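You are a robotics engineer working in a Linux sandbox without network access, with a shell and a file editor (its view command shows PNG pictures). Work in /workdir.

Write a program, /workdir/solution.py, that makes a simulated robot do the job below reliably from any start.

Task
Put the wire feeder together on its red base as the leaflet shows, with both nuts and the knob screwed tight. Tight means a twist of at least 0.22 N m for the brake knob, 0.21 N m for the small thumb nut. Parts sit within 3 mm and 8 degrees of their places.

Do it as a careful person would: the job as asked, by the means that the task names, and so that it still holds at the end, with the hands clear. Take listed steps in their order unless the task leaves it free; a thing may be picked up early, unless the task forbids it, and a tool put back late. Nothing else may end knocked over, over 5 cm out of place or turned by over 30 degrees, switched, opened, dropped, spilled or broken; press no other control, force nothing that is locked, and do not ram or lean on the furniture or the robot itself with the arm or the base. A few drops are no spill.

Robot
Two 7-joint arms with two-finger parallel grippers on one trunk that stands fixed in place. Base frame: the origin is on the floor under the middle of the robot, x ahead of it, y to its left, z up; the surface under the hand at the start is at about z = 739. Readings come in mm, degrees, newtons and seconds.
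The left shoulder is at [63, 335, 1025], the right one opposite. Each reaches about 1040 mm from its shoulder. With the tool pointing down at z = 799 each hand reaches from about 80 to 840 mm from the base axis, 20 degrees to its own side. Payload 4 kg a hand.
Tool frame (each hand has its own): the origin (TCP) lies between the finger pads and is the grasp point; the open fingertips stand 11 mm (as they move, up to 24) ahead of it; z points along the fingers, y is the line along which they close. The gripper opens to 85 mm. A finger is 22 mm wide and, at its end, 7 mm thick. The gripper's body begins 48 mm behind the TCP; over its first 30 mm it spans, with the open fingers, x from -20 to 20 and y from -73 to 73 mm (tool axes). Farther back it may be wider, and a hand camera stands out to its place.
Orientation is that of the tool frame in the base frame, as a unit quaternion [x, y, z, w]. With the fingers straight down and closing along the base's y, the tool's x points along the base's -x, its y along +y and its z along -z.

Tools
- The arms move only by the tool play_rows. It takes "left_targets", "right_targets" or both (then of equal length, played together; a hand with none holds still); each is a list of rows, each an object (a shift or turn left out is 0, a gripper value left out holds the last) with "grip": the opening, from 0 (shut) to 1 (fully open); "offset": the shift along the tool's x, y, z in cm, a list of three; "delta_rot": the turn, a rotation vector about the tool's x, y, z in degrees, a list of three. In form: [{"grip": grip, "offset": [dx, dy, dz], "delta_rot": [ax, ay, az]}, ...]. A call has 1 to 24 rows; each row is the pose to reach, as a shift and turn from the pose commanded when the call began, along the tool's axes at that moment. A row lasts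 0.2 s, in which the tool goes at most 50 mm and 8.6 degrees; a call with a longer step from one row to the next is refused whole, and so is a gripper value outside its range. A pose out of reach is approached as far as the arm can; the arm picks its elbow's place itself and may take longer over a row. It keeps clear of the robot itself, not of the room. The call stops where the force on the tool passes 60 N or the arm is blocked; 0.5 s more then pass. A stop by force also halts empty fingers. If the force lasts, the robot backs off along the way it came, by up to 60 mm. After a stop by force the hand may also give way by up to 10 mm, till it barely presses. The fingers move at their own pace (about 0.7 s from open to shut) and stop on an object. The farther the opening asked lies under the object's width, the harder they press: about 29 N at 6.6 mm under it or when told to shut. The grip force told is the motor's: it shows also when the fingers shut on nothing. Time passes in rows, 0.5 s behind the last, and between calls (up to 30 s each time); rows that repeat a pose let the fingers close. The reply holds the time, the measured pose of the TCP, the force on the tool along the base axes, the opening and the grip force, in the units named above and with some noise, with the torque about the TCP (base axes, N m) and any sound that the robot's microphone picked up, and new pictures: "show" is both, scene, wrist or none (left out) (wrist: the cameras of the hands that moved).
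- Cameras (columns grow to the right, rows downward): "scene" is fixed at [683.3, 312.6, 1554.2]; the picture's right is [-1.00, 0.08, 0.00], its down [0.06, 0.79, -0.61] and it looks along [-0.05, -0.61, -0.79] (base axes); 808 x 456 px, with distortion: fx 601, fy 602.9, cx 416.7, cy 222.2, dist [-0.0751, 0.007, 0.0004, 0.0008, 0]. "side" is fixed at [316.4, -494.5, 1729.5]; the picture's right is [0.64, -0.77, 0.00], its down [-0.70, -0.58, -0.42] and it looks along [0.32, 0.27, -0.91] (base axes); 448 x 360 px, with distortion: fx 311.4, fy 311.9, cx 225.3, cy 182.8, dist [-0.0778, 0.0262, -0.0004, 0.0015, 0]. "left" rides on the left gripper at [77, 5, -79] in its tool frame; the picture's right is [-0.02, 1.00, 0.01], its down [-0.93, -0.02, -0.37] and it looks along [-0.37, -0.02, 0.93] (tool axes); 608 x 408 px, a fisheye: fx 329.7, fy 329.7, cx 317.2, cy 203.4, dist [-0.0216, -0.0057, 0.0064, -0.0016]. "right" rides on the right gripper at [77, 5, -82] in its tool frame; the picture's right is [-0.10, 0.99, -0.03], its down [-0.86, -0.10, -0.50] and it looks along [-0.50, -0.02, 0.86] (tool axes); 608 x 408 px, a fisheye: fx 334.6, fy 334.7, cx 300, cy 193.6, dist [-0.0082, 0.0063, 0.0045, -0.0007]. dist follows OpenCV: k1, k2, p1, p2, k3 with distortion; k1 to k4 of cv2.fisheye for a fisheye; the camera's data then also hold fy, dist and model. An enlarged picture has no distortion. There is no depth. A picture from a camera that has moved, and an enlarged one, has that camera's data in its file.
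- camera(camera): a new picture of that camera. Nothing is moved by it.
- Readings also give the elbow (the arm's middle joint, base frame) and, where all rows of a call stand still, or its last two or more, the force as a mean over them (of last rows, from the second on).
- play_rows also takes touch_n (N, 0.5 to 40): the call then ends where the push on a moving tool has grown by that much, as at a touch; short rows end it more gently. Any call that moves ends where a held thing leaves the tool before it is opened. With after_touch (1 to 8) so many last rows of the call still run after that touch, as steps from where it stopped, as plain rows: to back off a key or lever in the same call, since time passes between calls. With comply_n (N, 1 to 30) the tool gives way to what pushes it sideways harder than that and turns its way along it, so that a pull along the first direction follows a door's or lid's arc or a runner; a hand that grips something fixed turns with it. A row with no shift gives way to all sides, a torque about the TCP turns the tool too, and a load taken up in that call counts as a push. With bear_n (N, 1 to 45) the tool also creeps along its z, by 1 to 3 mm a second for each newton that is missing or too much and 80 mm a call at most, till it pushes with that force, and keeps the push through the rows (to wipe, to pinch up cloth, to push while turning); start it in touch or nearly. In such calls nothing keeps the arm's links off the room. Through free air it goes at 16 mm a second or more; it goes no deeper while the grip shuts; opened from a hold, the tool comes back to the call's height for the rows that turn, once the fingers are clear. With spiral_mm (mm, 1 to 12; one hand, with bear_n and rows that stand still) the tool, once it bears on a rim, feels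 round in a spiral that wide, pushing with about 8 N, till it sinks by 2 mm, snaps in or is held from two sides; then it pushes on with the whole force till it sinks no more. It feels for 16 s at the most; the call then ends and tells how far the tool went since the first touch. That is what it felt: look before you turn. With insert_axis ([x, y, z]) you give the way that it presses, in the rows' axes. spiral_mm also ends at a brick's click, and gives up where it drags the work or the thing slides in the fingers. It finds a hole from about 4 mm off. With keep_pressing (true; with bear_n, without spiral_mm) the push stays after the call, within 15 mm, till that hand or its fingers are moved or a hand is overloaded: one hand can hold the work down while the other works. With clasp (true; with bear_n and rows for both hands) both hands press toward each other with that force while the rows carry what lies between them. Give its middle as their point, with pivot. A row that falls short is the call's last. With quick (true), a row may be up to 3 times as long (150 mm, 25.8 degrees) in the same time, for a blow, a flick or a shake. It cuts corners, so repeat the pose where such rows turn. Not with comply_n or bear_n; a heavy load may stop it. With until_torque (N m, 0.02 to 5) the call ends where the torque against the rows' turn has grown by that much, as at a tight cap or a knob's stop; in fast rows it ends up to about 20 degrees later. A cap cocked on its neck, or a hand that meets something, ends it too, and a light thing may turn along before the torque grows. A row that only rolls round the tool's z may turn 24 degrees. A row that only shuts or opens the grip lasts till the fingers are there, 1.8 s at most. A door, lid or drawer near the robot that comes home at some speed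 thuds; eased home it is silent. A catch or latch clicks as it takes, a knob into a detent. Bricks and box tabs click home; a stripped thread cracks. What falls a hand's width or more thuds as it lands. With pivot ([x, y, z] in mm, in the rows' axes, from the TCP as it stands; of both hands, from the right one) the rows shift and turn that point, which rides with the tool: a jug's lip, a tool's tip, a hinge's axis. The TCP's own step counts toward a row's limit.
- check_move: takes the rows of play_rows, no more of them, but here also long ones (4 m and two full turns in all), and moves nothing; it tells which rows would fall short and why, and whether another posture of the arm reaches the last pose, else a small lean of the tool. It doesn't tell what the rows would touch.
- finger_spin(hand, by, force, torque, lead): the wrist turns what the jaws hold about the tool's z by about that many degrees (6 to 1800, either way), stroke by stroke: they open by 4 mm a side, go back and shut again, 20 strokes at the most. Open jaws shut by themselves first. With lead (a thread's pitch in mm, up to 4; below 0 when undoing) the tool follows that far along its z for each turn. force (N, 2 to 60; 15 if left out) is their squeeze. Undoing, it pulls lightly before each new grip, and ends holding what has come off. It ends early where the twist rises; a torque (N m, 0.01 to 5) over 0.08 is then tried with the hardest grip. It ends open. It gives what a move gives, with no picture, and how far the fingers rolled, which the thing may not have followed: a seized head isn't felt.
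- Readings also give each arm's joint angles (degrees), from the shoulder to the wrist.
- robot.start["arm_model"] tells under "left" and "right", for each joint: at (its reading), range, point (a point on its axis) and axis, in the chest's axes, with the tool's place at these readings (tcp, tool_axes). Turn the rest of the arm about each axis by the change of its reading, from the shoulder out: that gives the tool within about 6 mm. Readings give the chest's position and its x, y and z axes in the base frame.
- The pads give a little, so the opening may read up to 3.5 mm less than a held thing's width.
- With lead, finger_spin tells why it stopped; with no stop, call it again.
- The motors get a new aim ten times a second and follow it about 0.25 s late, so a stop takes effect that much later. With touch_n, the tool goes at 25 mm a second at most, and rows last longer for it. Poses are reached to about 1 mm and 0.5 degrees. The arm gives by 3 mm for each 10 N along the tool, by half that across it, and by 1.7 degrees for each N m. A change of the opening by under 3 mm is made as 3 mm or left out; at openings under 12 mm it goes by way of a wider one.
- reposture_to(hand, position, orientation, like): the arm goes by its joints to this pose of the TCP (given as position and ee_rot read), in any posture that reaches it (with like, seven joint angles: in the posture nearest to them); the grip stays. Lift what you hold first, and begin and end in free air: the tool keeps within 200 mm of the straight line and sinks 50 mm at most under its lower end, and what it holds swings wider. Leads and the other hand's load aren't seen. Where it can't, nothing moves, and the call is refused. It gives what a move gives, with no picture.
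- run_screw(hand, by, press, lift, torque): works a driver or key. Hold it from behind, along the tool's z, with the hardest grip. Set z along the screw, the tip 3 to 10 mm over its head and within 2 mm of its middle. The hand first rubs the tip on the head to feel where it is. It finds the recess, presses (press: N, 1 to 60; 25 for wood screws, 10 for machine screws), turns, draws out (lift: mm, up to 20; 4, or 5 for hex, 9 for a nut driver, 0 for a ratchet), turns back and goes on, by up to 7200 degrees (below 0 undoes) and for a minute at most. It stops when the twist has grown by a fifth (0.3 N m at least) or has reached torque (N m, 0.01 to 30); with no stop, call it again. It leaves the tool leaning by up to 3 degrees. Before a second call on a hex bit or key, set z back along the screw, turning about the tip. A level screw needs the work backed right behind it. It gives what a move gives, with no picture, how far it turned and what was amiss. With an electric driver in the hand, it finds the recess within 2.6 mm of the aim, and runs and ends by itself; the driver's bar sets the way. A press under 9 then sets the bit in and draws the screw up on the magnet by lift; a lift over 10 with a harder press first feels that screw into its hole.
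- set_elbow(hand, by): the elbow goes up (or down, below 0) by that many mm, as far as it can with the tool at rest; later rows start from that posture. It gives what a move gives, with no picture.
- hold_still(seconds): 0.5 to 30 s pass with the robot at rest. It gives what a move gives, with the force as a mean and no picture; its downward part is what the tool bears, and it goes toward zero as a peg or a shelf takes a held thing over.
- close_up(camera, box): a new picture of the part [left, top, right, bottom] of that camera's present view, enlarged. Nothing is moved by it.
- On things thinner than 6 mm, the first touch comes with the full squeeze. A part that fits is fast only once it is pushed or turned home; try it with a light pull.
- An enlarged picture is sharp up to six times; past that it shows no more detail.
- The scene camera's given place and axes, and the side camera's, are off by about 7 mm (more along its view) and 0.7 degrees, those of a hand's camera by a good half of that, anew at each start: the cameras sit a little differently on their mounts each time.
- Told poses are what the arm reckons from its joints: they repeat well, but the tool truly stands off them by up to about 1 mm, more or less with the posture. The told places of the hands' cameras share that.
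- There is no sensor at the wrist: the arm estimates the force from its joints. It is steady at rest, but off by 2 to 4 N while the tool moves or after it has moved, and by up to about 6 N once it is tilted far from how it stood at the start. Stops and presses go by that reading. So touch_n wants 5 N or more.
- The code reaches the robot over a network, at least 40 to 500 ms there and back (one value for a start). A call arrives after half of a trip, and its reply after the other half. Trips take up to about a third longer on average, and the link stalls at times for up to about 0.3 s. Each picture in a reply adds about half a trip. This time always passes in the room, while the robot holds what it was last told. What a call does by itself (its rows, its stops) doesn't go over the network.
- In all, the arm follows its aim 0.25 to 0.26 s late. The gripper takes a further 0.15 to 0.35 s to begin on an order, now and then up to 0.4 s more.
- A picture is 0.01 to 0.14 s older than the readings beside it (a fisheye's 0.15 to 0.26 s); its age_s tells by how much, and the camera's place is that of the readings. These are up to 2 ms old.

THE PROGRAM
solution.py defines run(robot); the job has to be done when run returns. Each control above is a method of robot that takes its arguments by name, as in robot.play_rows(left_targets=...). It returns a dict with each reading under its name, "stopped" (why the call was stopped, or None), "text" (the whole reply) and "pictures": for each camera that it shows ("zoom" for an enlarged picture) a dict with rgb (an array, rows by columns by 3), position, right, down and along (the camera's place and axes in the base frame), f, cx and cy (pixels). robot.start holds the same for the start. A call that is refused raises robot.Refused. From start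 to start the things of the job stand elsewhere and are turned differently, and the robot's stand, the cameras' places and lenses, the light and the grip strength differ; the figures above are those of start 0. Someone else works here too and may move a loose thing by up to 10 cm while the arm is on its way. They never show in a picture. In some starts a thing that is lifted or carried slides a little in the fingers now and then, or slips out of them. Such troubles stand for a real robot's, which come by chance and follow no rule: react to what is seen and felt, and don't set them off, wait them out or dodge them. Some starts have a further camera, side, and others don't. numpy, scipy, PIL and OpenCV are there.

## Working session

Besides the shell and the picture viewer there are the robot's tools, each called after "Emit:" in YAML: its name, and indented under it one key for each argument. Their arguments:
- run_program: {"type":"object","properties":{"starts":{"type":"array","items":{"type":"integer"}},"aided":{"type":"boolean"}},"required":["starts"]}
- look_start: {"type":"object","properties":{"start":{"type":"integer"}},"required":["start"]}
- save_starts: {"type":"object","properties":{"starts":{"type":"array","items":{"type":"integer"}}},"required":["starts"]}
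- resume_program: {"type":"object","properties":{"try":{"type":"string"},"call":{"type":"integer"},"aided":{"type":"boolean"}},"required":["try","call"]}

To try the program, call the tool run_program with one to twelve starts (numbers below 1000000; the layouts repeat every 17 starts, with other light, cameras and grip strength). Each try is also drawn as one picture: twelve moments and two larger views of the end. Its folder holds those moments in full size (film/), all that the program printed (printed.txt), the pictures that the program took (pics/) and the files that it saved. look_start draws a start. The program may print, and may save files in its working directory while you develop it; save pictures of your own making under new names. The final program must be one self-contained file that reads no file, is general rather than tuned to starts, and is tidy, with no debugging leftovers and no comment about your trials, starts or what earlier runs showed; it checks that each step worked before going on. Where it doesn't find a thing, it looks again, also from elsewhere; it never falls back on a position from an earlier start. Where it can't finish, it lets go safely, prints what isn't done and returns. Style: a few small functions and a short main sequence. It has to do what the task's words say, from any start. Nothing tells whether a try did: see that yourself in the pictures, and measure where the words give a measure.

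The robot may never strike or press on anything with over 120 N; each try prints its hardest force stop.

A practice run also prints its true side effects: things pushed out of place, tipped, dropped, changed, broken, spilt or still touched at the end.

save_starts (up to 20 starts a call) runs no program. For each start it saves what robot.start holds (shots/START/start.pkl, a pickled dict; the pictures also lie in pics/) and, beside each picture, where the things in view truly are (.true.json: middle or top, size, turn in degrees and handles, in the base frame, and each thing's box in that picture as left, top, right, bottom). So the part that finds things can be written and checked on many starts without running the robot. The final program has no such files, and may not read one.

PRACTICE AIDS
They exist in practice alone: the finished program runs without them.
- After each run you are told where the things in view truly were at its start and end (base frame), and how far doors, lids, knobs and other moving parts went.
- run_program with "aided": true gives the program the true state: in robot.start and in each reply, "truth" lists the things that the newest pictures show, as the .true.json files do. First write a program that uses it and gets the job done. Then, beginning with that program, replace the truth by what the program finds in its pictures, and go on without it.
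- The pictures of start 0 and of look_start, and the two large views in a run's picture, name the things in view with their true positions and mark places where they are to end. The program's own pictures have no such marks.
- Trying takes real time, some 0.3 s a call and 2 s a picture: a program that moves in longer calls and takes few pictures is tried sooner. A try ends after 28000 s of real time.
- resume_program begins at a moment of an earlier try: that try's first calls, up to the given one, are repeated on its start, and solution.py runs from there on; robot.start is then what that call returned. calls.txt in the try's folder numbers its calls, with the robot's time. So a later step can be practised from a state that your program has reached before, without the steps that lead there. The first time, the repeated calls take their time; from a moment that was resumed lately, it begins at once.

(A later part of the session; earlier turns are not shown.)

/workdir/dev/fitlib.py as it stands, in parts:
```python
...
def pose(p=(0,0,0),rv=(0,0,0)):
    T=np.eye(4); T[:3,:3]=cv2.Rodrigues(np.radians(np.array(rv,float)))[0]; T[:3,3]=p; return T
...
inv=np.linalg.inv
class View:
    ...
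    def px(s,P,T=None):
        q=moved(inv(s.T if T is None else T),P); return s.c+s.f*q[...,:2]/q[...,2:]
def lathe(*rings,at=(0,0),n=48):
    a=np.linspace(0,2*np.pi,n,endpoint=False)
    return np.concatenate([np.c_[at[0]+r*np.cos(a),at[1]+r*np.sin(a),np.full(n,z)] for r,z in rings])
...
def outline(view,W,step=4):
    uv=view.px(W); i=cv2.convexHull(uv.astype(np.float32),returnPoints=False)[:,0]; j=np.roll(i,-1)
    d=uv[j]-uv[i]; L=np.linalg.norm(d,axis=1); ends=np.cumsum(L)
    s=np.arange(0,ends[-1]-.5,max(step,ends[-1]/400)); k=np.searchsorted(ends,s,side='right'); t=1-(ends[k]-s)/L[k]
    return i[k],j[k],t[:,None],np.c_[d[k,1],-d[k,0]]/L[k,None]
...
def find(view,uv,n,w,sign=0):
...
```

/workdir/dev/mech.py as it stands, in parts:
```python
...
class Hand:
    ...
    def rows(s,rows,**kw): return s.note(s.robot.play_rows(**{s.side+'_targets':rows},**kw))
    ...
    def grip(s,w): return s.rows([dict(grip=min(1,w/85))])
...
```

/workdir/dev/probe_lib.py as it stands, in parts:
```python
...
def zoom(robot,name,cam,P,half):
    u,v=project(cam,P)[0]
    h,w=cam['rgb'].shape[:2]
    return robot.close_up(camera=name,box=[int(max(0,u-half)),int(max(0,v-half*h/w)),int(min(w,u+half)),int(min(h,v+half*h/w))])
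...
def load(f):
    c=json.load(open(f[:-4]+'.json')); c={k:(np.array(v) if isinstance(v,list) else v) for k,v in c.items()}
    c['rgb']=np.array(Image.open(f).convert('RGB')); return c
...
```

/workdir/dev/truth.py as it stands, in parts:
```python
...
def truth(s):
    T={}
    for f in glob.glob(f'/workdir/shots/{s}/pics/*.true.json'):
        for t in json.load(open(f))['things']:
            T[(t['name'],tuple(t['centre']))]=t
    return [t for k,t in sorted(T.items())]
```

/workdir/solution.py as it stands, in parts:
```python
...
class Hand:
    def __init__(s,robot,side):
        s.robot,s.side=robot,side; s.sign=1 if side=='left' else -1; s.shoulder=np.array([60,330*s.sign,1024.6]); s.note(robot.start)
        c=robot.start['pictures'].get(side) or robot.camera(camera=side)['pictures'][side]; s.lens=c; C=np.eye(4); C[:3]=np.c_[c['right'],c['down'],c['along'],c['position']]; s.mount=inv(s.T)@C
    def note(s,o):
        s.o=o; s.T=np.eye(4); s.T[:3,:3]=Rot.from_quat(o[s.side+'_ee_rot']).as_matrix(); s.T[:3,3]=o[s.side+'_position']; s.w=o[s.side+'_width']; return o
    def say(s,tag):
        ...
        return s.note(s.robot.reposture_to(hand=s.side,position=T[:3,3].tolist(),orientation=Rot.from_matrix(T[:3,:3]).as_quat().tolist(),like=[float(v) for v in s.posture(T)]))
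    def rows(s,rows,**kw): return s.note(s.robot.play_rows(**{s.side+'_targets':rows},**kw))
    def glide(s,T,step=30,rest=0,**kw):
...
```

View /workdir/view/a.png

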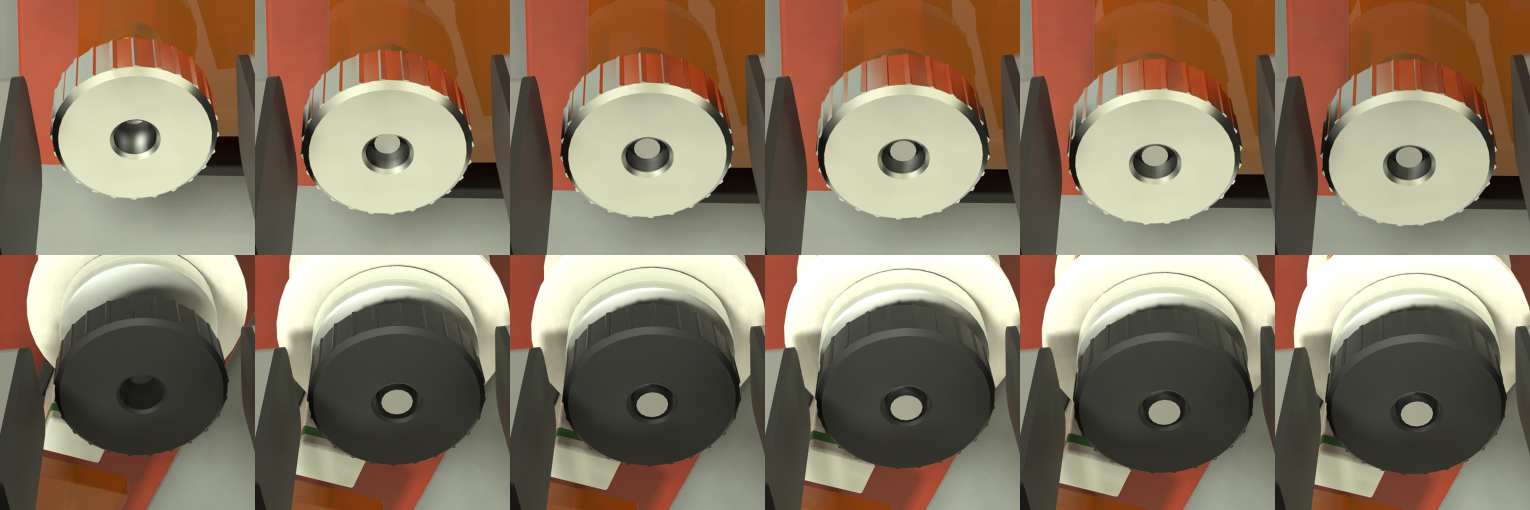

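```bash
cd /workdir; sed -n '1p;78,82p;210,216p' runs/010_start0/calls.txt; wc -l runs/010_start0/calls.txt
cat dev/mech.py > solution.py; cat >> solution.py <<'EOF'
def run(robot):
    a=Hand(robot,'right'); w=a.w; pitch=1.0 if w<30 else 1.25
    def roll(d,dz=0,**kw):
        n=math.ceil(abs(d)/20); o=a.rows([dict(delta_rot=[0,0,d*(k+1)/n],offset=[0,0,dz/10*(k+1)/n]) for k in range(n)],**kw)
        ex=[l for l in o['text'].split('\n') if not l.startswith(('left','right','chest','time'))]
        if ex: print(ex)
        return o
    q7=a.o['right_joint angles'][6]
    roll(q7+90,pitch*(q7+90)/360)
    for k in range(9 if w<30 else 12):
        a.grip(w+8); roll(-180); a.grip(0); roll(180,pitch/2)
    a.grip(w+8); roll(-180); a.grip(0); roll(30)
    t=np.array([roll(1)['right_ft_torque'][2] for j in range(160)]); print(t.reshape(-1,5).mean(1),t[:20],t[:20].std())
    for k in range(3):
        a.grip(w+8); t0=np.mean([roll(-4)['right_ft_torque'][2] for j in range(16)]); a.grip(0)
        t=np.array([roll(1)['right_ft_torque'][2] for j in range(60)]); print(round(t0,2),t.reshape(-1,5).mean(1))
    t=np.array([roll(-1)['right_ft_torque'][2] for j in range(100)]); print('undo',t.reshape(-1,5).mean(1))
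    print('\n'*2000)
EOF
```

```text
1 3.6 s reposture_to
78 128.4 s play_rows
79 130.2 s play_rows
80 130.3 s camera
81 132.2 s play_rows
82 133.8 s play_rows
210 278.4 s hold_still
211 278.6 s close_up
212 280.1 s play_rows
213 281.0 s play_rows
214 281.9 s play_rows
215 282.8 s play_rows
216 283.7 s play_rows
281 runs/010_start0/calls.txt
```

Emit:
resume_program:
  try: "008_start0"
  call: 79

```text
start 0: the program ran to its end; ended at 664 s after 536 calls; force stops 0; side effects: wf nut is still touched; picture: runs/012_start0/film.png
truly, at the start (base frame, mm): feeder base middle [590.0, -281.0, 776.0], turned -102.0 degrees; cork brake ring middle [347.0, -423.0, 744.0], turned 24.0 degrees; feed spool middle [472.0, -200.0, 754.0], turned 144.0 degrees; wide pressure ring middle [725.0, -140.0, 744.0], turned -93.0 degrees; brass bush middle [898.0, -39.0, 744.0], turned 69.0 degrees; grooved roller middle [709.0, -262.0, 745.0], turned -45.0 degrees; brass bush middle [601.0, -31.0, 744.0], turned 10.0 degrees; grooved roller middle [727.0, -512.0, 745.0], turned 156.0 degrees; brass bush middle [640.0, -75.0, 744.0], turned 81.0 degrees; grooved roller middle [633.0, -592.0, 745.0], turned 120.0 degrees; brass bush middle [473.0, -509.0, 744.0], turned -50.0 degrees; grooved roller middle [602.0, -559.0, 745.0], turned -139.0 degrees; brass bush middle [838.0, -50.0, 744.0], turned -97.0 degrees; grooved roller middle [498.0, -540.0, 745.0], turned 80.0 degrees; wire guide middle [725.0, -18.0, 756.0], turned 47.0 degrees; wire guide middle [720.0, -185.0, 756.0], turned -156.0 degrees
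truly, at the end (base frame, mm): feeder base middle [589.0, -280.0, 776.0], turned -103.0 degrees; cork brake ring middle [347.0, -423.0, 744.0], turned 24.0 degrees; feed spool middle [472.0, -200.0, 754.0], turned 144.0 degrees; wide pressure ring middle [725.0, -140.0, 744.0], turned -93.0 degrees; brass bush middle [898.0, -39.0, 744.0], turned 69.0 degrees; grooved roller middle [709.0, -262.0, 745.0], turned -45.0 degrees; brass bush middle [601.0, -31.0, 744.0], turned 10.0 degrees; grooved roller middle [727.0, -512.0, 745.0], turned 156.0 degrees; grooved roller middle [633.0, -592.0, 745.0], turned 120.0 degrees; brass bush middle [473.0, -509.0, 744.0], turned -50.0 degrees; grooved roller middle [602.0, -559.0, 745.0], turned -139.0 degrees; brass bush middle [838.0, -50.0, 744.0], turned -97.0 degrees; wire guide middle [725.0, -18.0, 756.0], turned 47.0 degrees; wire guide middle [600.0, -234.0, 766.0], turned 77.0 degrees; roller cover middle [577.0, -316.0, 777.0], turned -102.0 degrees; brake knob middle [517.0, -157.0, 746.0], turned 151.0 degrees
  0.11  0.17  0.17  0.08] [-0.04  0.   -0.13 -0.01 -0.17 -0.12 -0.09 -0.28 -0.17  0.03  0.01 -0.07 -0.15 -0.13 -0.1  -0.14 -0.03 -0.06 -0.04 -0.12] 0.07378854924715623
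-0.07 [0.23 0.2  0.13 0.07 0.06 0.1  0.1  0.11 0.03 0.06 0.19 0.2 ]
-0.08 [0.16 0.11 0.16 0.12 0.1  0.07 0.07 0.12 0.21 0.14 0.09 0.1 ]
-0.12 [0.17 0.13 0.1  0.14 0.21 0.13 0.12 0.03 0.02 0.09 0.08 0.07]
undo [-0.27 -0.25 -0.23 -0.23 -0.37 -0.28 -0.24 -0.24 -0.25 -0.2  -0.23 -0.27 -0.31 -0.22 -0.23 -0.19 -0.26 -0.31 -0.23 -0.2 ]
```

```bash
cd /workdir; grep -v '^$' runs/012_start0/printed.txt | cut -c1-420 | head -3
```

```text
[-0.07 -0.13 -0.09 -0.08  0.04 -0.14 -0.09 -0.12 -0.09  0.05  0.01  0.08  0.13  0.09  0.07  0.09  0.16  0.15  0.17  0.12  0.15  0.04  0.04  0.2   0.15  0.14  0.02  0.15  0.11  0.17  0.17  0.08] [-0.04  0.   -0.13 -0.01 -0.17 -0.12 -0.09 -0.28 -0.17  0.03  0.01 -0.07 -0.15 -0.13 -0.1  -0.14 -0.03 -0.06 -0.04 -0.12] 0.07378854924715623
-0.07 [0.23 0.2  0.13 0.07 0.06 0.1  0.1  0.11 0.03 0.06 0.19 0.2 ]
-0.08 [0.16 0.11 0.16 0.12 0.1  0.07 0.07 0.12 0.21 0.14 0.09 0.1 ]
```

```bash
cd /workdir; cat > dev/knurl.py <<'EOF'
import sys,glob; sys.path.insert(0,'dev')
from fitlib import *
np.set_printoptions(suppress=True,linewidth=200,precision=1)
x=np.load('dev/cal0.npy'); F=pose(x[:3],x[3:6])
def phases(fs,r,rh,x):
    out=[]; x=np.array(x,float)
    for f in fs:
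        v=View(f); v.T=v.told@F
        S=[lathe((r,-9.5),(r,-.6),(r-.6,0)),lathe((rh,-.8))]
        for w in(16,8,4):
            M=[]
            for P in S:
                i,j,t,n=outline(v,P+x); Q=P[i]*(1-t)+P[j]*t; uv=v.px(Q+x); off,ok=find(v,uv,n,w); M.append((Q[ok],n[ok],(uv+n*off[:,None])[ok]))
            x=least_squares(lambda x:np.concatenate([((v.px(Q+x)-q)*n).sum(1) for Q,n,q in M]),x,loss='cauchy',f_scale=w/4).x
        d=x-v.T[:3,3]; a=np.arctan2(d[1],d[0])+np.radians(np.arange(-60,60,.25))
        uv=v.px(x+np.c_[(r+.17)*np.cos(a),(r+.17)*np.sin(a),-.8+0*a]).astype(np.float32)
        g=cv2.remap(v.img,uv[None,:,0],uv[None,:,1],cv2.INTER_LINEAR)[0].sum(1); g=(g-cv2.GaussianBlur(g[None],(0,0),40)[0])*np.hanning(len(g))
        sp=np.array([(g*np.exp(1j*k*a)).sum() for k in range(40)]); out.append((abs(sp[15:35]).argmax()+15,np.degrees(np.angle(sp[24]))/24))
    return np.array(out).T
if __name__=='__main__':
    print(phases(sorted(glob.glob('runs/010_start0/pics/*zoom.png'))[6:],13,3.35,(548.6,-363.7,795.5)))
    print(phases(sorted(glob.glob('runs/011_start0/pics/*zoom.png'))[9:],17,4.35,(610,-187.4,813.3)))
EOF
python3 dev/knurl.py
```

```text
[[24.  24.  24.  24.  24.  24.  24.  24.  24. ]
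 [-7.2 -6.8 -6.5 -6.9  1.7 -1.  -1.1  4.1  4.4]]
[[23.  23.  23.  24.  25.  25.  25.  24.  24. ]
 [-2.3 -1.6 -0.9  0.1 -4.1 -5.6 -7.  -1.2  3.6]]
```

```bash
cd /workdir; mkdir -p src
cat > src/10_geometry.py <<'EOF'
"""Assembles the wire feeder on its red base, in the order of the leaflet.

Lengths are in mm and angles in degrees; a pose is a 4 x 4 matrix in the robot's base frame.
The kit is described at its nominal size; the pose of a thing also holds the kit's measured scale.
"""
import itertools
import math
from dataclasses import dataclass

import cv2
import numpy as np
from numpy.linalg import inv, norm
from scipy.optimize import least_squares
from scipy.spatial import cKDTree
from scipy.spatial.transform import Rotation


class Setback(Exception):
    """A step did not work out; it may be tried again after a new look."""


# ---------------------------------------------------------------- geometry

def pose(shift=(0, 0, 0), turn=(0, 0, 0), scale=1.0):
    T = np.eye(4)
    T[:3, :3] = scale * cv2.Rodrigues(np.radians(np.array(turn, float)))[0]
    T[:3, 3] = shift
    return T


def moved(T, points):
    return np.asarray(points, float) @ T[:3, :3].T + T[:3, 3]


def nudged(T, shift=(0, 0, 0), turn=(0, 0, 0), scale=1.0):
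    """T shifted, and turned about its own origin, along the base axes."""
    return pose(T[:3, 3] + shift, turn, scale) @ pose(-T[:3, 3]) @ T


def at_height(T, z):
    return nudged(T, (0, 0, z - T[2, 3]))


def bearing(v):
    return math.degrees(math.atan2(v[1], v[0]))


def wrapped(angle):
    return (angle + 180) % 360 - 180


def unit(v):
    return v / norm(v, axis=-1, keepdims=True)


def tool_pose(position, heading, tilt=0.0):
    """Fingers down, the camera on the side of `heading`, the fingers then swung that way by `tilt`."""
    return pose(position, (0, 0, heading)) @ pose(turn=(180, 0, 0)) @ pose(turn=(0, tilt, 0))


def lathe(*rings, at=(0, 0)):
    """Points of upright circles, each given as (radius, height)."""
    a = np.linspace(0, 2 * np.pi, 48, endpoint=False)
    return np.concatenate([np.c_[at[0] + r * np.cos(a), at[1] + r * np.sin(a), 0 * a + z] for r, z in rings])


def block(x, y, z):
    return np.array(list(itertools.product(x, y, z)), float)


def filled(corners, step):
    """Points all over the faces of a block."""
    low, high = corners.min(0), corners.max(0)
    grid = block(*(np.linspace(a, b, math.ceil((b - a) / step) + 1) for a, b in zip(low, high)))
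    return grid[((grid == low) | (grid == high)).any(1)]


EOF
cat > src/20_kit.py <<'EOF'
# ---------------------------------------------------------------- the kit

TABLE_GUESS = 739.0
PLATE_TOP = 10.0
PLATE = block((-137.2, 137.2), (-44.65, 44.65), (2.8, 9.8))
PINS = [(-2.75 + 20 * i, -11.5 if i % 2 else 11.5) for i in range(5)]
POSTS = [(-14.75, -22.0), (89.25, -22.0)]
SOCKETS = [(-46.75, 0.0), (121.25, 0.0)]
SPINDLE = (-94.75, 0.0)
SOCKET_WALLS = [block((x - 9.3, x + 9.3), (-12.3, 12.3), (9.8, 19.8)) for x, _ in SOCKETS]
SHOULDERS = [lathe((6, 33), at=at) for at in POSTS]
BASE_OUTLINES = [(PLATE, 1)] + [(solid, -1) for solid in SOCKET_WALLS + SHOULDERS]


EOF
cat > src/30_view.py <<'EOF'
# ---------------------------------------------------------------- pictures

def camera_pose(picture):
    T = pose(picture["position"])
    T[:3, :3] = Rotation.from_matrix(np.c_[picture["right"], picture["down"], picture["along"]]).as_matrix()
    return T


def redness(rgb):
    return (rgb[..., 0] - rgb[..., 1]) / (rgb[..., 0] + rgb[..., 1] + 20)


class View:
    """An enlarged picture of a hand's camera."""

    def __init__(self, hand, picture):
        self.hand, self.told = hand, camera_pose(picture)
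        self.rgb = cv2.GaussianBlur(picture["rgb"].astype(np.float32), (0, 0), 0.7)
        self.K = np.array([[picture["f"], 0, picture["cx"]], [0, picture["f"], picture["cy"]], [0, 0, 1]])
        self.tool = self.told @ inv(hand.mount)
        self.clear = np.zeros(self.rgb.shape[:2], np.uint8)
        self.clear[4:-4, 4:-4] = 1
        for solid in finger_blocks(hand.width):
            middle = solid.mean(0)
            corners = self.pixels(moved(self.tool, solid + hand.doubt * np.sign(solid - middle)))
            cv2.fillConvexPoly(self.clear, cv2.convexHull(corners.clip(-3e4, 3e4).astype(np.int32)), 0)

    @property
    def T(self):
        return self.told @ self.hand.correction

    def pixels(self, points):
        p = moved(inv(self.T), points) @ self.K.T
        return p[..., :2] / np.maximum(p[..., 2:], 1)

    def from_plane(self, z):
        """The homography from (x, y) at height z to pixels."""
        P = self.K @ inv(self.T)[:3]
        return np.c_[P[:, :2], P[:, 2] * z + P[:, 3]]

    def colours(self, uv):
        return cv2.remap(self.rgb, uv.astype(np.float32), None, cv2.INTER_LINEAR, borderMode=cv2.BORDER_REPLICATE)

    def shows(self, uv):
        u, v = uv.clip(0, np.array(self.clear.shape[::-1]) - 1).astype(int).T
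        return self.clear[v, u] > 0

    def outline(self, T, solid):
        """Points of a convex solid along its outline, with the outline's outward normals in the picture."""
        uv = self.pixels(moved(T, solid))
        i = cv2.convexHull(uv.astype(np.float32), returnPoints=False)[:, 0]
        j = np.roll(i, -1)
        side = uv[j] - uv[i]
        length = norm(side, axis=1) + 1e-9
        ends = np.cumsum(length)
        way = np.linspace(0, ends[-1], int(np.clip(ends[-1] / 5, 24, 240)), endpoint=False)
        k = np.searchsorted(ends, way, side="right")
        rest = ((ends[k] - way) / length[k])[:, None]
        points = solid[i[k]] * rest + solid[j[k]] * (1 - rest)
        seen = self.shows(self.pixels(moved(T, points)))
        return points[seen], (np.c_[side[k, 1], -side[k, 0]] / length[k, None])[seen]

    def edges(self, uv, normals, reach, red_inside):
        """How far along each normal the best edge lies (NaN: none); red_inside is 1, -1, or 0 for any edge."""
        t = np.arange(-reach - 3, reach + 4)
        rgb = self.colours(uv[:, None] + normals[:, None] * t[:, None])
        slope = norm(rgb[:, 3:-1] - rgb[:, 1:-3], axis=2)
        before, here, after = slope[:, :-2], slope[:, 1:-1], slope[:, 2:]
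        merit = np.sqrt(here)
        if red_inside:
            merit = red_inside * (redness(rgb[:, 1:-5]) - redness(rgb[:, 5:-1])) - 0.1
        merit = merit * (here >= np.maximum(before, after)) * (here > 6) * np.exp(-0.5 * (t[3:-3] / reach) ** 2)
        exact = t[3:-3] + 0.5 * (before - after) / np.minimum(before - 2 * here + after, -1e-6)
        return np.where(merit.max(1) > 0, exact[np.arange(len(uv)), merit.argmax(1)], np.nan)


def fit_outlines(views, outlines, place, slack, reaches):
    """Adjusts the parameters of place(x) till the outlines lie on edges in all views.

    `slack` is how far each parameter may be expected to go from zero.
    Returns the pose and the share of each outline that lies on an edge.
    """
    x, slack = np.zeros(len(slack)), np.array(slack, float)

    def misses(x):
        T = place(x)
        return [((view.pixels(moved(T, points)) - found) * normals).sum(1) for view, points, normals, found, _ in pairs]

    for reach in reaches:
        T, pairs = place(x), []
        for view, (number, (solid, red_inside)) in itertools.product(views, enumerate(outlines)):
            points, normals = view.outline(T, solid)
            if len(points):
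                uv = view.pixels(moved(T, points))
                found = uv + normals * view.edges(uv, normals, reach, red_inside)[:, None]
                pairs.append((view, points, normals, found, number))
        x = least_squares(lambda x: np.nan_to_num(np.concatenate(misses(x) + [x / slack])), x,
                          loss="cauchy", f_scale=reach / 5, x_scale=slack, max_nfev=15).x
    hits = np.zeros((len(outlines), 2))
    for pair, miss in zip(pairs, misses(x)):
        hits[pair[-1]] += (abs(miss) < 0.6 * reaches[-1]).sum(), len(miss)
    return place(x), hits[:, 0] / np.maximum(hits[:, 1], 1)


EOF
cat > src/40_hand.py <<'EOF'
# ---------------------------------------------------------------- the arms

UPPER_ARM, FOREARM, WRIST_TO_TCP = 420.8, 314.4, 309.5
FULLY_OPEN = 85.0


def fingertip(width):
    """How far ahead of the TCP the fingertips are at this opening."""
    return math.sqrt(57.5 ** 2 - (width / 2 - 5.5) ** 2) - 33.1


def finger_blocks(width):
    w, tip = width / 2, fingertip(width)
    one = [block((-11, 11), (w, w + 7), (tip - 38, tip)),
           block((-8, 8), (w + 7, w + 13), (tip - 38, tip - 6)),
           block((-15, 15), (w, w + 31), (tip - 60, tip - 38)),
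           block((-20, 20), (0, max(64, w + 31)), (-90, min(tip - 60, -48)))]
    return one + [solid * (1, -1, 1) for solid in one]


def hand_points(width):
    """Points all over the fingers, the gripper's body, its cameras and the wrist."""
    body = [block((-38, 38), (-38, 38), (-340, -90)), block((-54, -32), (-20, 20), (-119, -81)),
            block((38, 100), (-19, 19), (-120, -78)), block((38, 76), (-47, 47), (-168, -133))]
    return np.concatenate([filled(solid, 3.5 if solid[:, 2].max() > 0 else 14) for solid in finger_blocks(width) + body])


class Hand:
    def __init__(self, robot, side):
        self.robot, self.side, self.sign = robot, side, 1 if side == "left" else -1
        self.shoulder = np.array([60.0, 330.0 * self.sign, robot.start["chest position"][2]])
        self.note(robot.start)
        self.aim = self.T
        self.lens = robot.start["pictures"][side]
        self.mount = inv(self.T) @ camera_pose(self.lens)
        self.correction, self.doubt = np.eye(4), 7.0

    def note(self, reply):
        self.T = pose(reply[self.side + "_position"])
        self.T[:3, :3] = Rotation.from_quat(reply[self.side + "_ee_rot"]).as_matrix()
        self.width, self.joints = reply[self.side + "_width"], np.array(reply[self.side + "_joint angles"])
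        self.twist, self.stopped = reply[self.side + "_ft_torque"][2], reply["stopped"]

    def posture(self, T):
        """The joint angles for a tool pose with the elbow straight up, or None if it is out of reach."""
        arm = moved(T, (0, 0, -WRIST_TO_TCP)) - self.shoulder
        span, swing = norm(arm), bearing(arm)
        if not 270 < span < 726:
            return None
        lift = math.degrees(math.acos(arm[2] / span)
                            - math.acos((UPPER_ARM ** 2 + span ** 2 - FOREARM ** 2) / (2 * UPPER_ARM * span)))
        elbow = math.degrees(math.acos((span ** 2 - UPPER_ARM ** 2 - FOREARM ** 2) / (2 * UPPER_ARM * FOREARM)))
        R = pose(turn=(0, -lift - elbow, 0)) @ pose(turn=(0, 0, -swing)) @ T
        roll = (bearing(R[:, 2]) + 90) % 180 - 90
        R = pose(turn=(0, 0, -roll)) @ R
        bend, spin = bearing((R[2, 2], R[0, 2])), bearing((-R[1, 1], -R[1, 0]))
        if abs(bend) > 110 or abs(spin) > 150:
            return None
        return np.array([-self.sign * swing, lift, 0, elbow, self.sign * roll, bend, self.sign * spin])

    def tool_at(self, joints):
        a, b, c, d, e, f, g = joints * (-self.sign, 1, self.sign, 1, self.sign, 1, self.sign)
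        T = pose(self.shoulder)
        for roll, bend, length in ((a, b, UPPER_ARM), (c, d, FOREARM), (e, f, WRIST_TO_TCP)):
            T = T @ pose(turn=(0, 0, roll)) @ pose(turn=(0, bend, 0)) @ pose((0, 0, length))
        return T @ pose(turn=(0, 0, g + 180))

    def outward(self, point):
        return bearing(np.asarray(point)[:2] - self.shoulder[:2])

    def swing_to(self, T):
        """A long move, made by the joints so that the elbow stays up and off the walls."""
        self.note(self.robot.reposture_to(
            hand=self.side, position=T[:3, 3].tolist(), like=self.posture(T).tolist(),
            orientation=Rotation.from_matrix(T[:3, :3]).as_quat().tolist()))
        self.aim = self.T if self.stopped else T

    def play(self, rows, **options):
        self.note(self.robot.play_rows(**{self.side + "_targets": rows}, **options))
        step = pose(10 * np.array(rows[-1].get("offset", (0, 0, 0))), rows[-1].get("delta_rot", (0, 0, 0)))
        self.aim = self.T if self.stopped else self.aim @ step

    def glide_to(self, T, step=25.0, rest=0, **options):
        """A short straight move."""
        way = inv(self.aim) @ T
        shift, turn = way[:3, 3], Rotation.from_matrix(way[:3, :3]).as_rotvec(degrees=True)
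        count = int(np.clip(math.ceil(max(norm(shift) / step, norm(turn) / 6)), 1, 24 - rest))
        shares = np.minimum(np.arange(1, count + rest + 1) / count, 1)
        self.play([{"offset": (shift * s / 10).round(2).tolist(), "delta_rot": (turn * s).round(1).tolist()}
                   for s in shares], **options)

    def grip(self, width):
        self.play([{"grip": min(float(width) / FULLY_OPEN, 1.0)}])

    def look(self, points):
        """An enlarged picture of these points, taken once the arm is at rest."""
        self.note(self.robot.hold_still(seconds=0.5))
        p = moved(inv(self.T @ self.mount @ self.correction), points)
        off_axis = norm(p[:, :2], axis=1, keepdims=True) + 1e-9
        uv = (self.lens["cx"], self.lens["cy"]) + self.lens["f"] * p[:, :2] / off_axis * np.arctan2(off_axis, p[:, 2:])
        size = np.array(self.lens["rgb"].shape[1::-1])
        low = np.clip(uv.min(0), 0, size - 60)
        box = np.r_[low, np.clip(uv.max(0), low + 60, size)]
        return View(self, self.robot.close_up(camera=self.side, box=box.astype(int).tolist())["pictures"]["zoom"])

    def viewpoint(self, target, distance, heading, tilt):
        """The tool pose that has the target this far from the camera, in the part of its view free of fingers."""
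        T = tool_pose(target, heading, tilt)
        return T @ pose(-self.mount[:3, 3] - distance * unit(np.array([-0.22, 0, 1])))


EOF
cat > src/50_base.py <<'EOF'
# ---------------------------------------------------------------- finding the base

MAP_CORNER, MAP_SIZE = np.array([200, -860]), (1000, 1400)


def flattened(view, z):
    """The picture laid onto the level z as a map of one pixel a mm, and where that map is valid."""
    H = view.from_plane(z) @ np.array([[1, 0, MAP_CORNER[0]], [0, 1, MAP_CORNER[1]], [0, 0, 1.0]])
    rgb = cv2.warpPerspective(view.rgb, H, MAP_SIZE, flags=cv2.WARP_INVERSE_MAP | cv2.INTER_LINEAR,
                              borderMode=cv2.BORDER_REPLICATE)
    return rgb, cv2.warpPerspective(view.clear, H, MAP_SIZE, flags=cv2.WARP_INVERSE_MAP | cv2.INTER_NEAREST)


def scan_table(hand, variant):
    """Overlapping pictures of the whole work area; each variant takes them from other places."""
    views, columns = [], list(enumerate(np.linspace(-1, 1, 7)))
    for x_eye, x_target, row in ((400, 500, columns), (540, 820, columns[::-1])):
        for number, across in row:
            stagger = 35 * (-1) ** (number + variant)
            eye = np.array([x_eye + stagger, -30 + 250 * across, TABLE_GUESS + 450 + 30 * (variant % 3)])
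            target = np.array([x_target, -130 + 470 * across, TABLE_GUESS])
            sight = target - eye
            tilt = 12 + math.degrees(math.acos(-unit(sight)[2]))
            T = hand.viewpoint(target, norm(sight), bearing(sight), tilt)
            if hand.posture(T) is not None:
                hand.swing_to(T)
                views.append(hand.look(eye + unit(sight) + 0.55 * np.r_[T[:3, :2].T, -T[:3, :2].T] * [[0.7], [1], [0.7], [1]]))
    return views


def spot_base(views):
    """The place, direction (but for a half turn) and scale of the long red plate."""
    maps = [flattened(view, TABLE_GUESS + PLATE_TOP) for view in views]
    red = sum((redness(rgb) - np.median(redness(rgb)[valid > 0]) > 0.16) * valid for rgb, valid in maps)
    mask = (red > 0.5 * sum(valid for _, valid in maps)).astype(np.uint8)
    found = []
    for contour in cv2.findContours(mask, cv2.RETR_EXTERNAL, cv2.CHAIN_APPROX_SIMPLE)[0]:
        middle, (a, b), angle = cv2.minAreaRect(contour)
        if 220 < max(a, b) < 340 and 65 < min(a, b) < 125:
            guess = pose((*(MAP_CORNER + middle), TABLE_GUESS), (0, 0, angle + 90 * (b > a)), max(a, b) / 275)
            found.append((cv2.contourArea(contour) / (a * b), guess))
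    if not found:
        raise Setback("the red base is not in sight")
    return max(found, key=lambda item: item[0])[1]


def find_base(views):
    guess = spot_base(views)
    fits = [fit_outlines(views, BASE_OUTLINES, lambda x: nudged(guess, x[:3], (0, 0, flip + x[3]), 1 + x[4]),
                         (10, 10, 10, 5, 0.05), (20, 12, 8)) for flip in (0, 180)]
    return max(fits, key=lambda fit: fit[1].sum())[0]


def calibrate(hand, base):
    """Looks at the base from all sides, and finds how the camera truly sits and where the base is."""
    middle, views = moved(base, (0, 0, PLATE_TOP)), []
    for turn, tilt in ((135, 0), (45, 0), (0, 55), (-45, 0), (-135, 0)):
        hand.swing_to(hand.viewpoint(middle, 270, hand.outward(middle) + turn, tilt))
        views.append(hand.look(moved(base, PLATE * 1.1)))

    def place(x):
        hand.correction = pose(x[5:8], x[8:])
        return nudged(base, x[:3], (0, 0, x[3]), 1 + x[4])

    base, support = fit_outlines(views, BASE_OUTLINES, place, (10, 10, 10, 5, 0.05, 5, 5, 5, 1, 1, 1), (30, 16, 8, 4, 3))
    if support[:3].min() < 0.5:
        raise Setback("the pictures of the base do not agree")
    hand.doubt = 0.7
    return base


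EOF
cat > dev/build.sh <<'EOF'
#!/bin/sh
# usage: build.sh [extra files appended after src]
cd /workdir; cat src/*.py > dev/sol.py; cat src/*.py "$@" > solution.py
EOF
chmod +x dev/build.sh; dev/build.sh; cat > dev/off.py <<'EOF'
import sys,glob,json,pickle,time; sys.path.insert(0,'/workdir/dev')
from sol import *; from mont import mont; from truth import truth
from PIL import Image
np.set_printoptions(suppress=True,linewidth=220,precision=2)
def pic(f):
    c=json.load(open(f[:-4]+'.json')); c['rgb']=np.array(Image.open(f).convert('RGB')); return c
class Fake:
    def __init__(s,n): s.start=pickle.load(open(f'/workdir/shots/{n}/start.pkl','rb'))
def bgr(a): return np.clip(a,0,255).astype(np.uint8)[...,::-1].copy()
def draw(v,T,solids,im=None,col=(255,255,0)):
    im=bgr(v.rgb*(0.6+0.4*v.clear[...,None])) if im is None else im
    for s in solids:
        for p in v.pixels(moved(T,v.outline(T,s)[0])): cv2.circle(im,(int(p[0]+.5),int(p[1]+.5)),1,col,-1)
    return im
def small(im,k): return cv2.resize(im,None,fx=k,fy=k,interpolation=cv2.INTER_AREA)
EOF
python3 - <<'EOF'
import sys; sys.path.insert(0,'dev')
from off import *
for n in (0,11):
  for side in('left','right'):
    h=Hand(Fake(n),side); print((h.tool_at(h.joints)-h.T)[:3].ravel())
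    T=tool_pose([500,-100,900],30,25); print(h.posture(T),abs(h.tool_at(h.posture(T))-T).max())
h.swing_to=lambda T:print(h.posture(T).round(),T[:3,3].round()); h.look=lambda p:0
print(len(scan_table(h,0)))
for n in range(17):
    b=[t for t in truth(n) if t['name']=='feeder base'][0]; m=np.array(b['centre'][:2]+[750])
    print(n,[int(h.posture(h.viewpoint(m,270,h.outward(m)+a,t)) is not None) for a,t in ((135, 0), (45, 0), (0, 55), (-45, 0), (-135, 0))],end='')
EOF
```

```text
[ 0.    0.    0.    1.23  0.   -0.   -0.    0.96 -0.   -0.    0.   -0.37]
[ 56.59  46.99   0.    67.66  27.42  66.37 -97.99] 1.1368683772161603e-13
[-0.    0.   -0.   13.91  0.   -0.    0.   -1.29  0.    0.   -0.   -5.71]
[ 26.74  21.85   0.   116.43  -4.77  16.81   7.52] 1.2789769243681803e-13
[-0.    0.    0.    0.67  0.    0.   -0.    1.38 -0.   -0.   -0.    0.83]
[ 56.59  47.     0.    67.68  27.42  66.34 -98.  ] 1.1368683772161603e-13
[ -0.     0.    -0.    -1.94   0.     0.    -0.   -12.65   0.    -0.     0.     7.35]
[ 26.74  21.87   0.   116.44  -4.78  16.77   7.53] 1.1368683772161603e-13
[  38.   20.    0.   96.   42.   90. -127.] [ 442. -290. 1074.]
[  57.   14.    0.  102.   38.   89. -128.] [ 371. -197. 1074.]
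[  52.   28.    0.   74.   29.   97. -123.] [ 434.  -96. 1075.]
[  69.   20.    0.   86.   31.   85. -111.] [ 352.  -14. 1075.]
[ 62.  27.   0.  68.  21.  83. -87.] [ 397.   74. 1082.]
[ 72.  18.   0.  87.  27.  59. -64.] [ 339.  133. 1076.]
[54. 25.  0. 75. -5. 51.  9.] [ 417.  198. 1077.]
[ 55.  37.   0.  64.  29.  43. -44.] [ 574.  225. 1074.]
[ 63.  29.   0.  82.  51.  50. -81.] [ 514.  143. 1074.]
[ 53.  30.   0.  75.  41.  59. -76.] [ 572.   59. 1074.]
[  57.   22.    0.   94.   54.   63. -101.] [ 518.  -29. 1074.]
[ 45.  27.   0.  83.  49.  69. -99.] [ 583. -113. 1074.]
[  46.   17.    0.  106.   60.   67. -114.] [ 526. -207. 1076.]
[  31.   24.    0.   95.   59.   69. -111.] [ 593. -295. 1076.]
14
0 [1, 1, 0, 1, 1]1 [1, 1, 0, 1, 1]2 [1, 1, 0, 1, 1]3 [1, 1, 0, 1, 1]4 [1, 1, 0, 1, 1]5 [1, 1, 0, 1, 1]6 [1, 1, 0, 1, 1]7 [1, 1, 0, 1, 1]8 [1, 1, 0, 1, 1]9 [1, 1, 0, 1, 1]10 [1, 1, 0, 1, 1]11 [1, 1, 0, 1, 1]12 [1, 1, 0, 1, 1]13 [1, 1, 0, 1, 1]14 [1, 1, 0, 1, 1]15 [1, 1, 0, 1, 1]16 [1, 1, 0, 1, 1]
```

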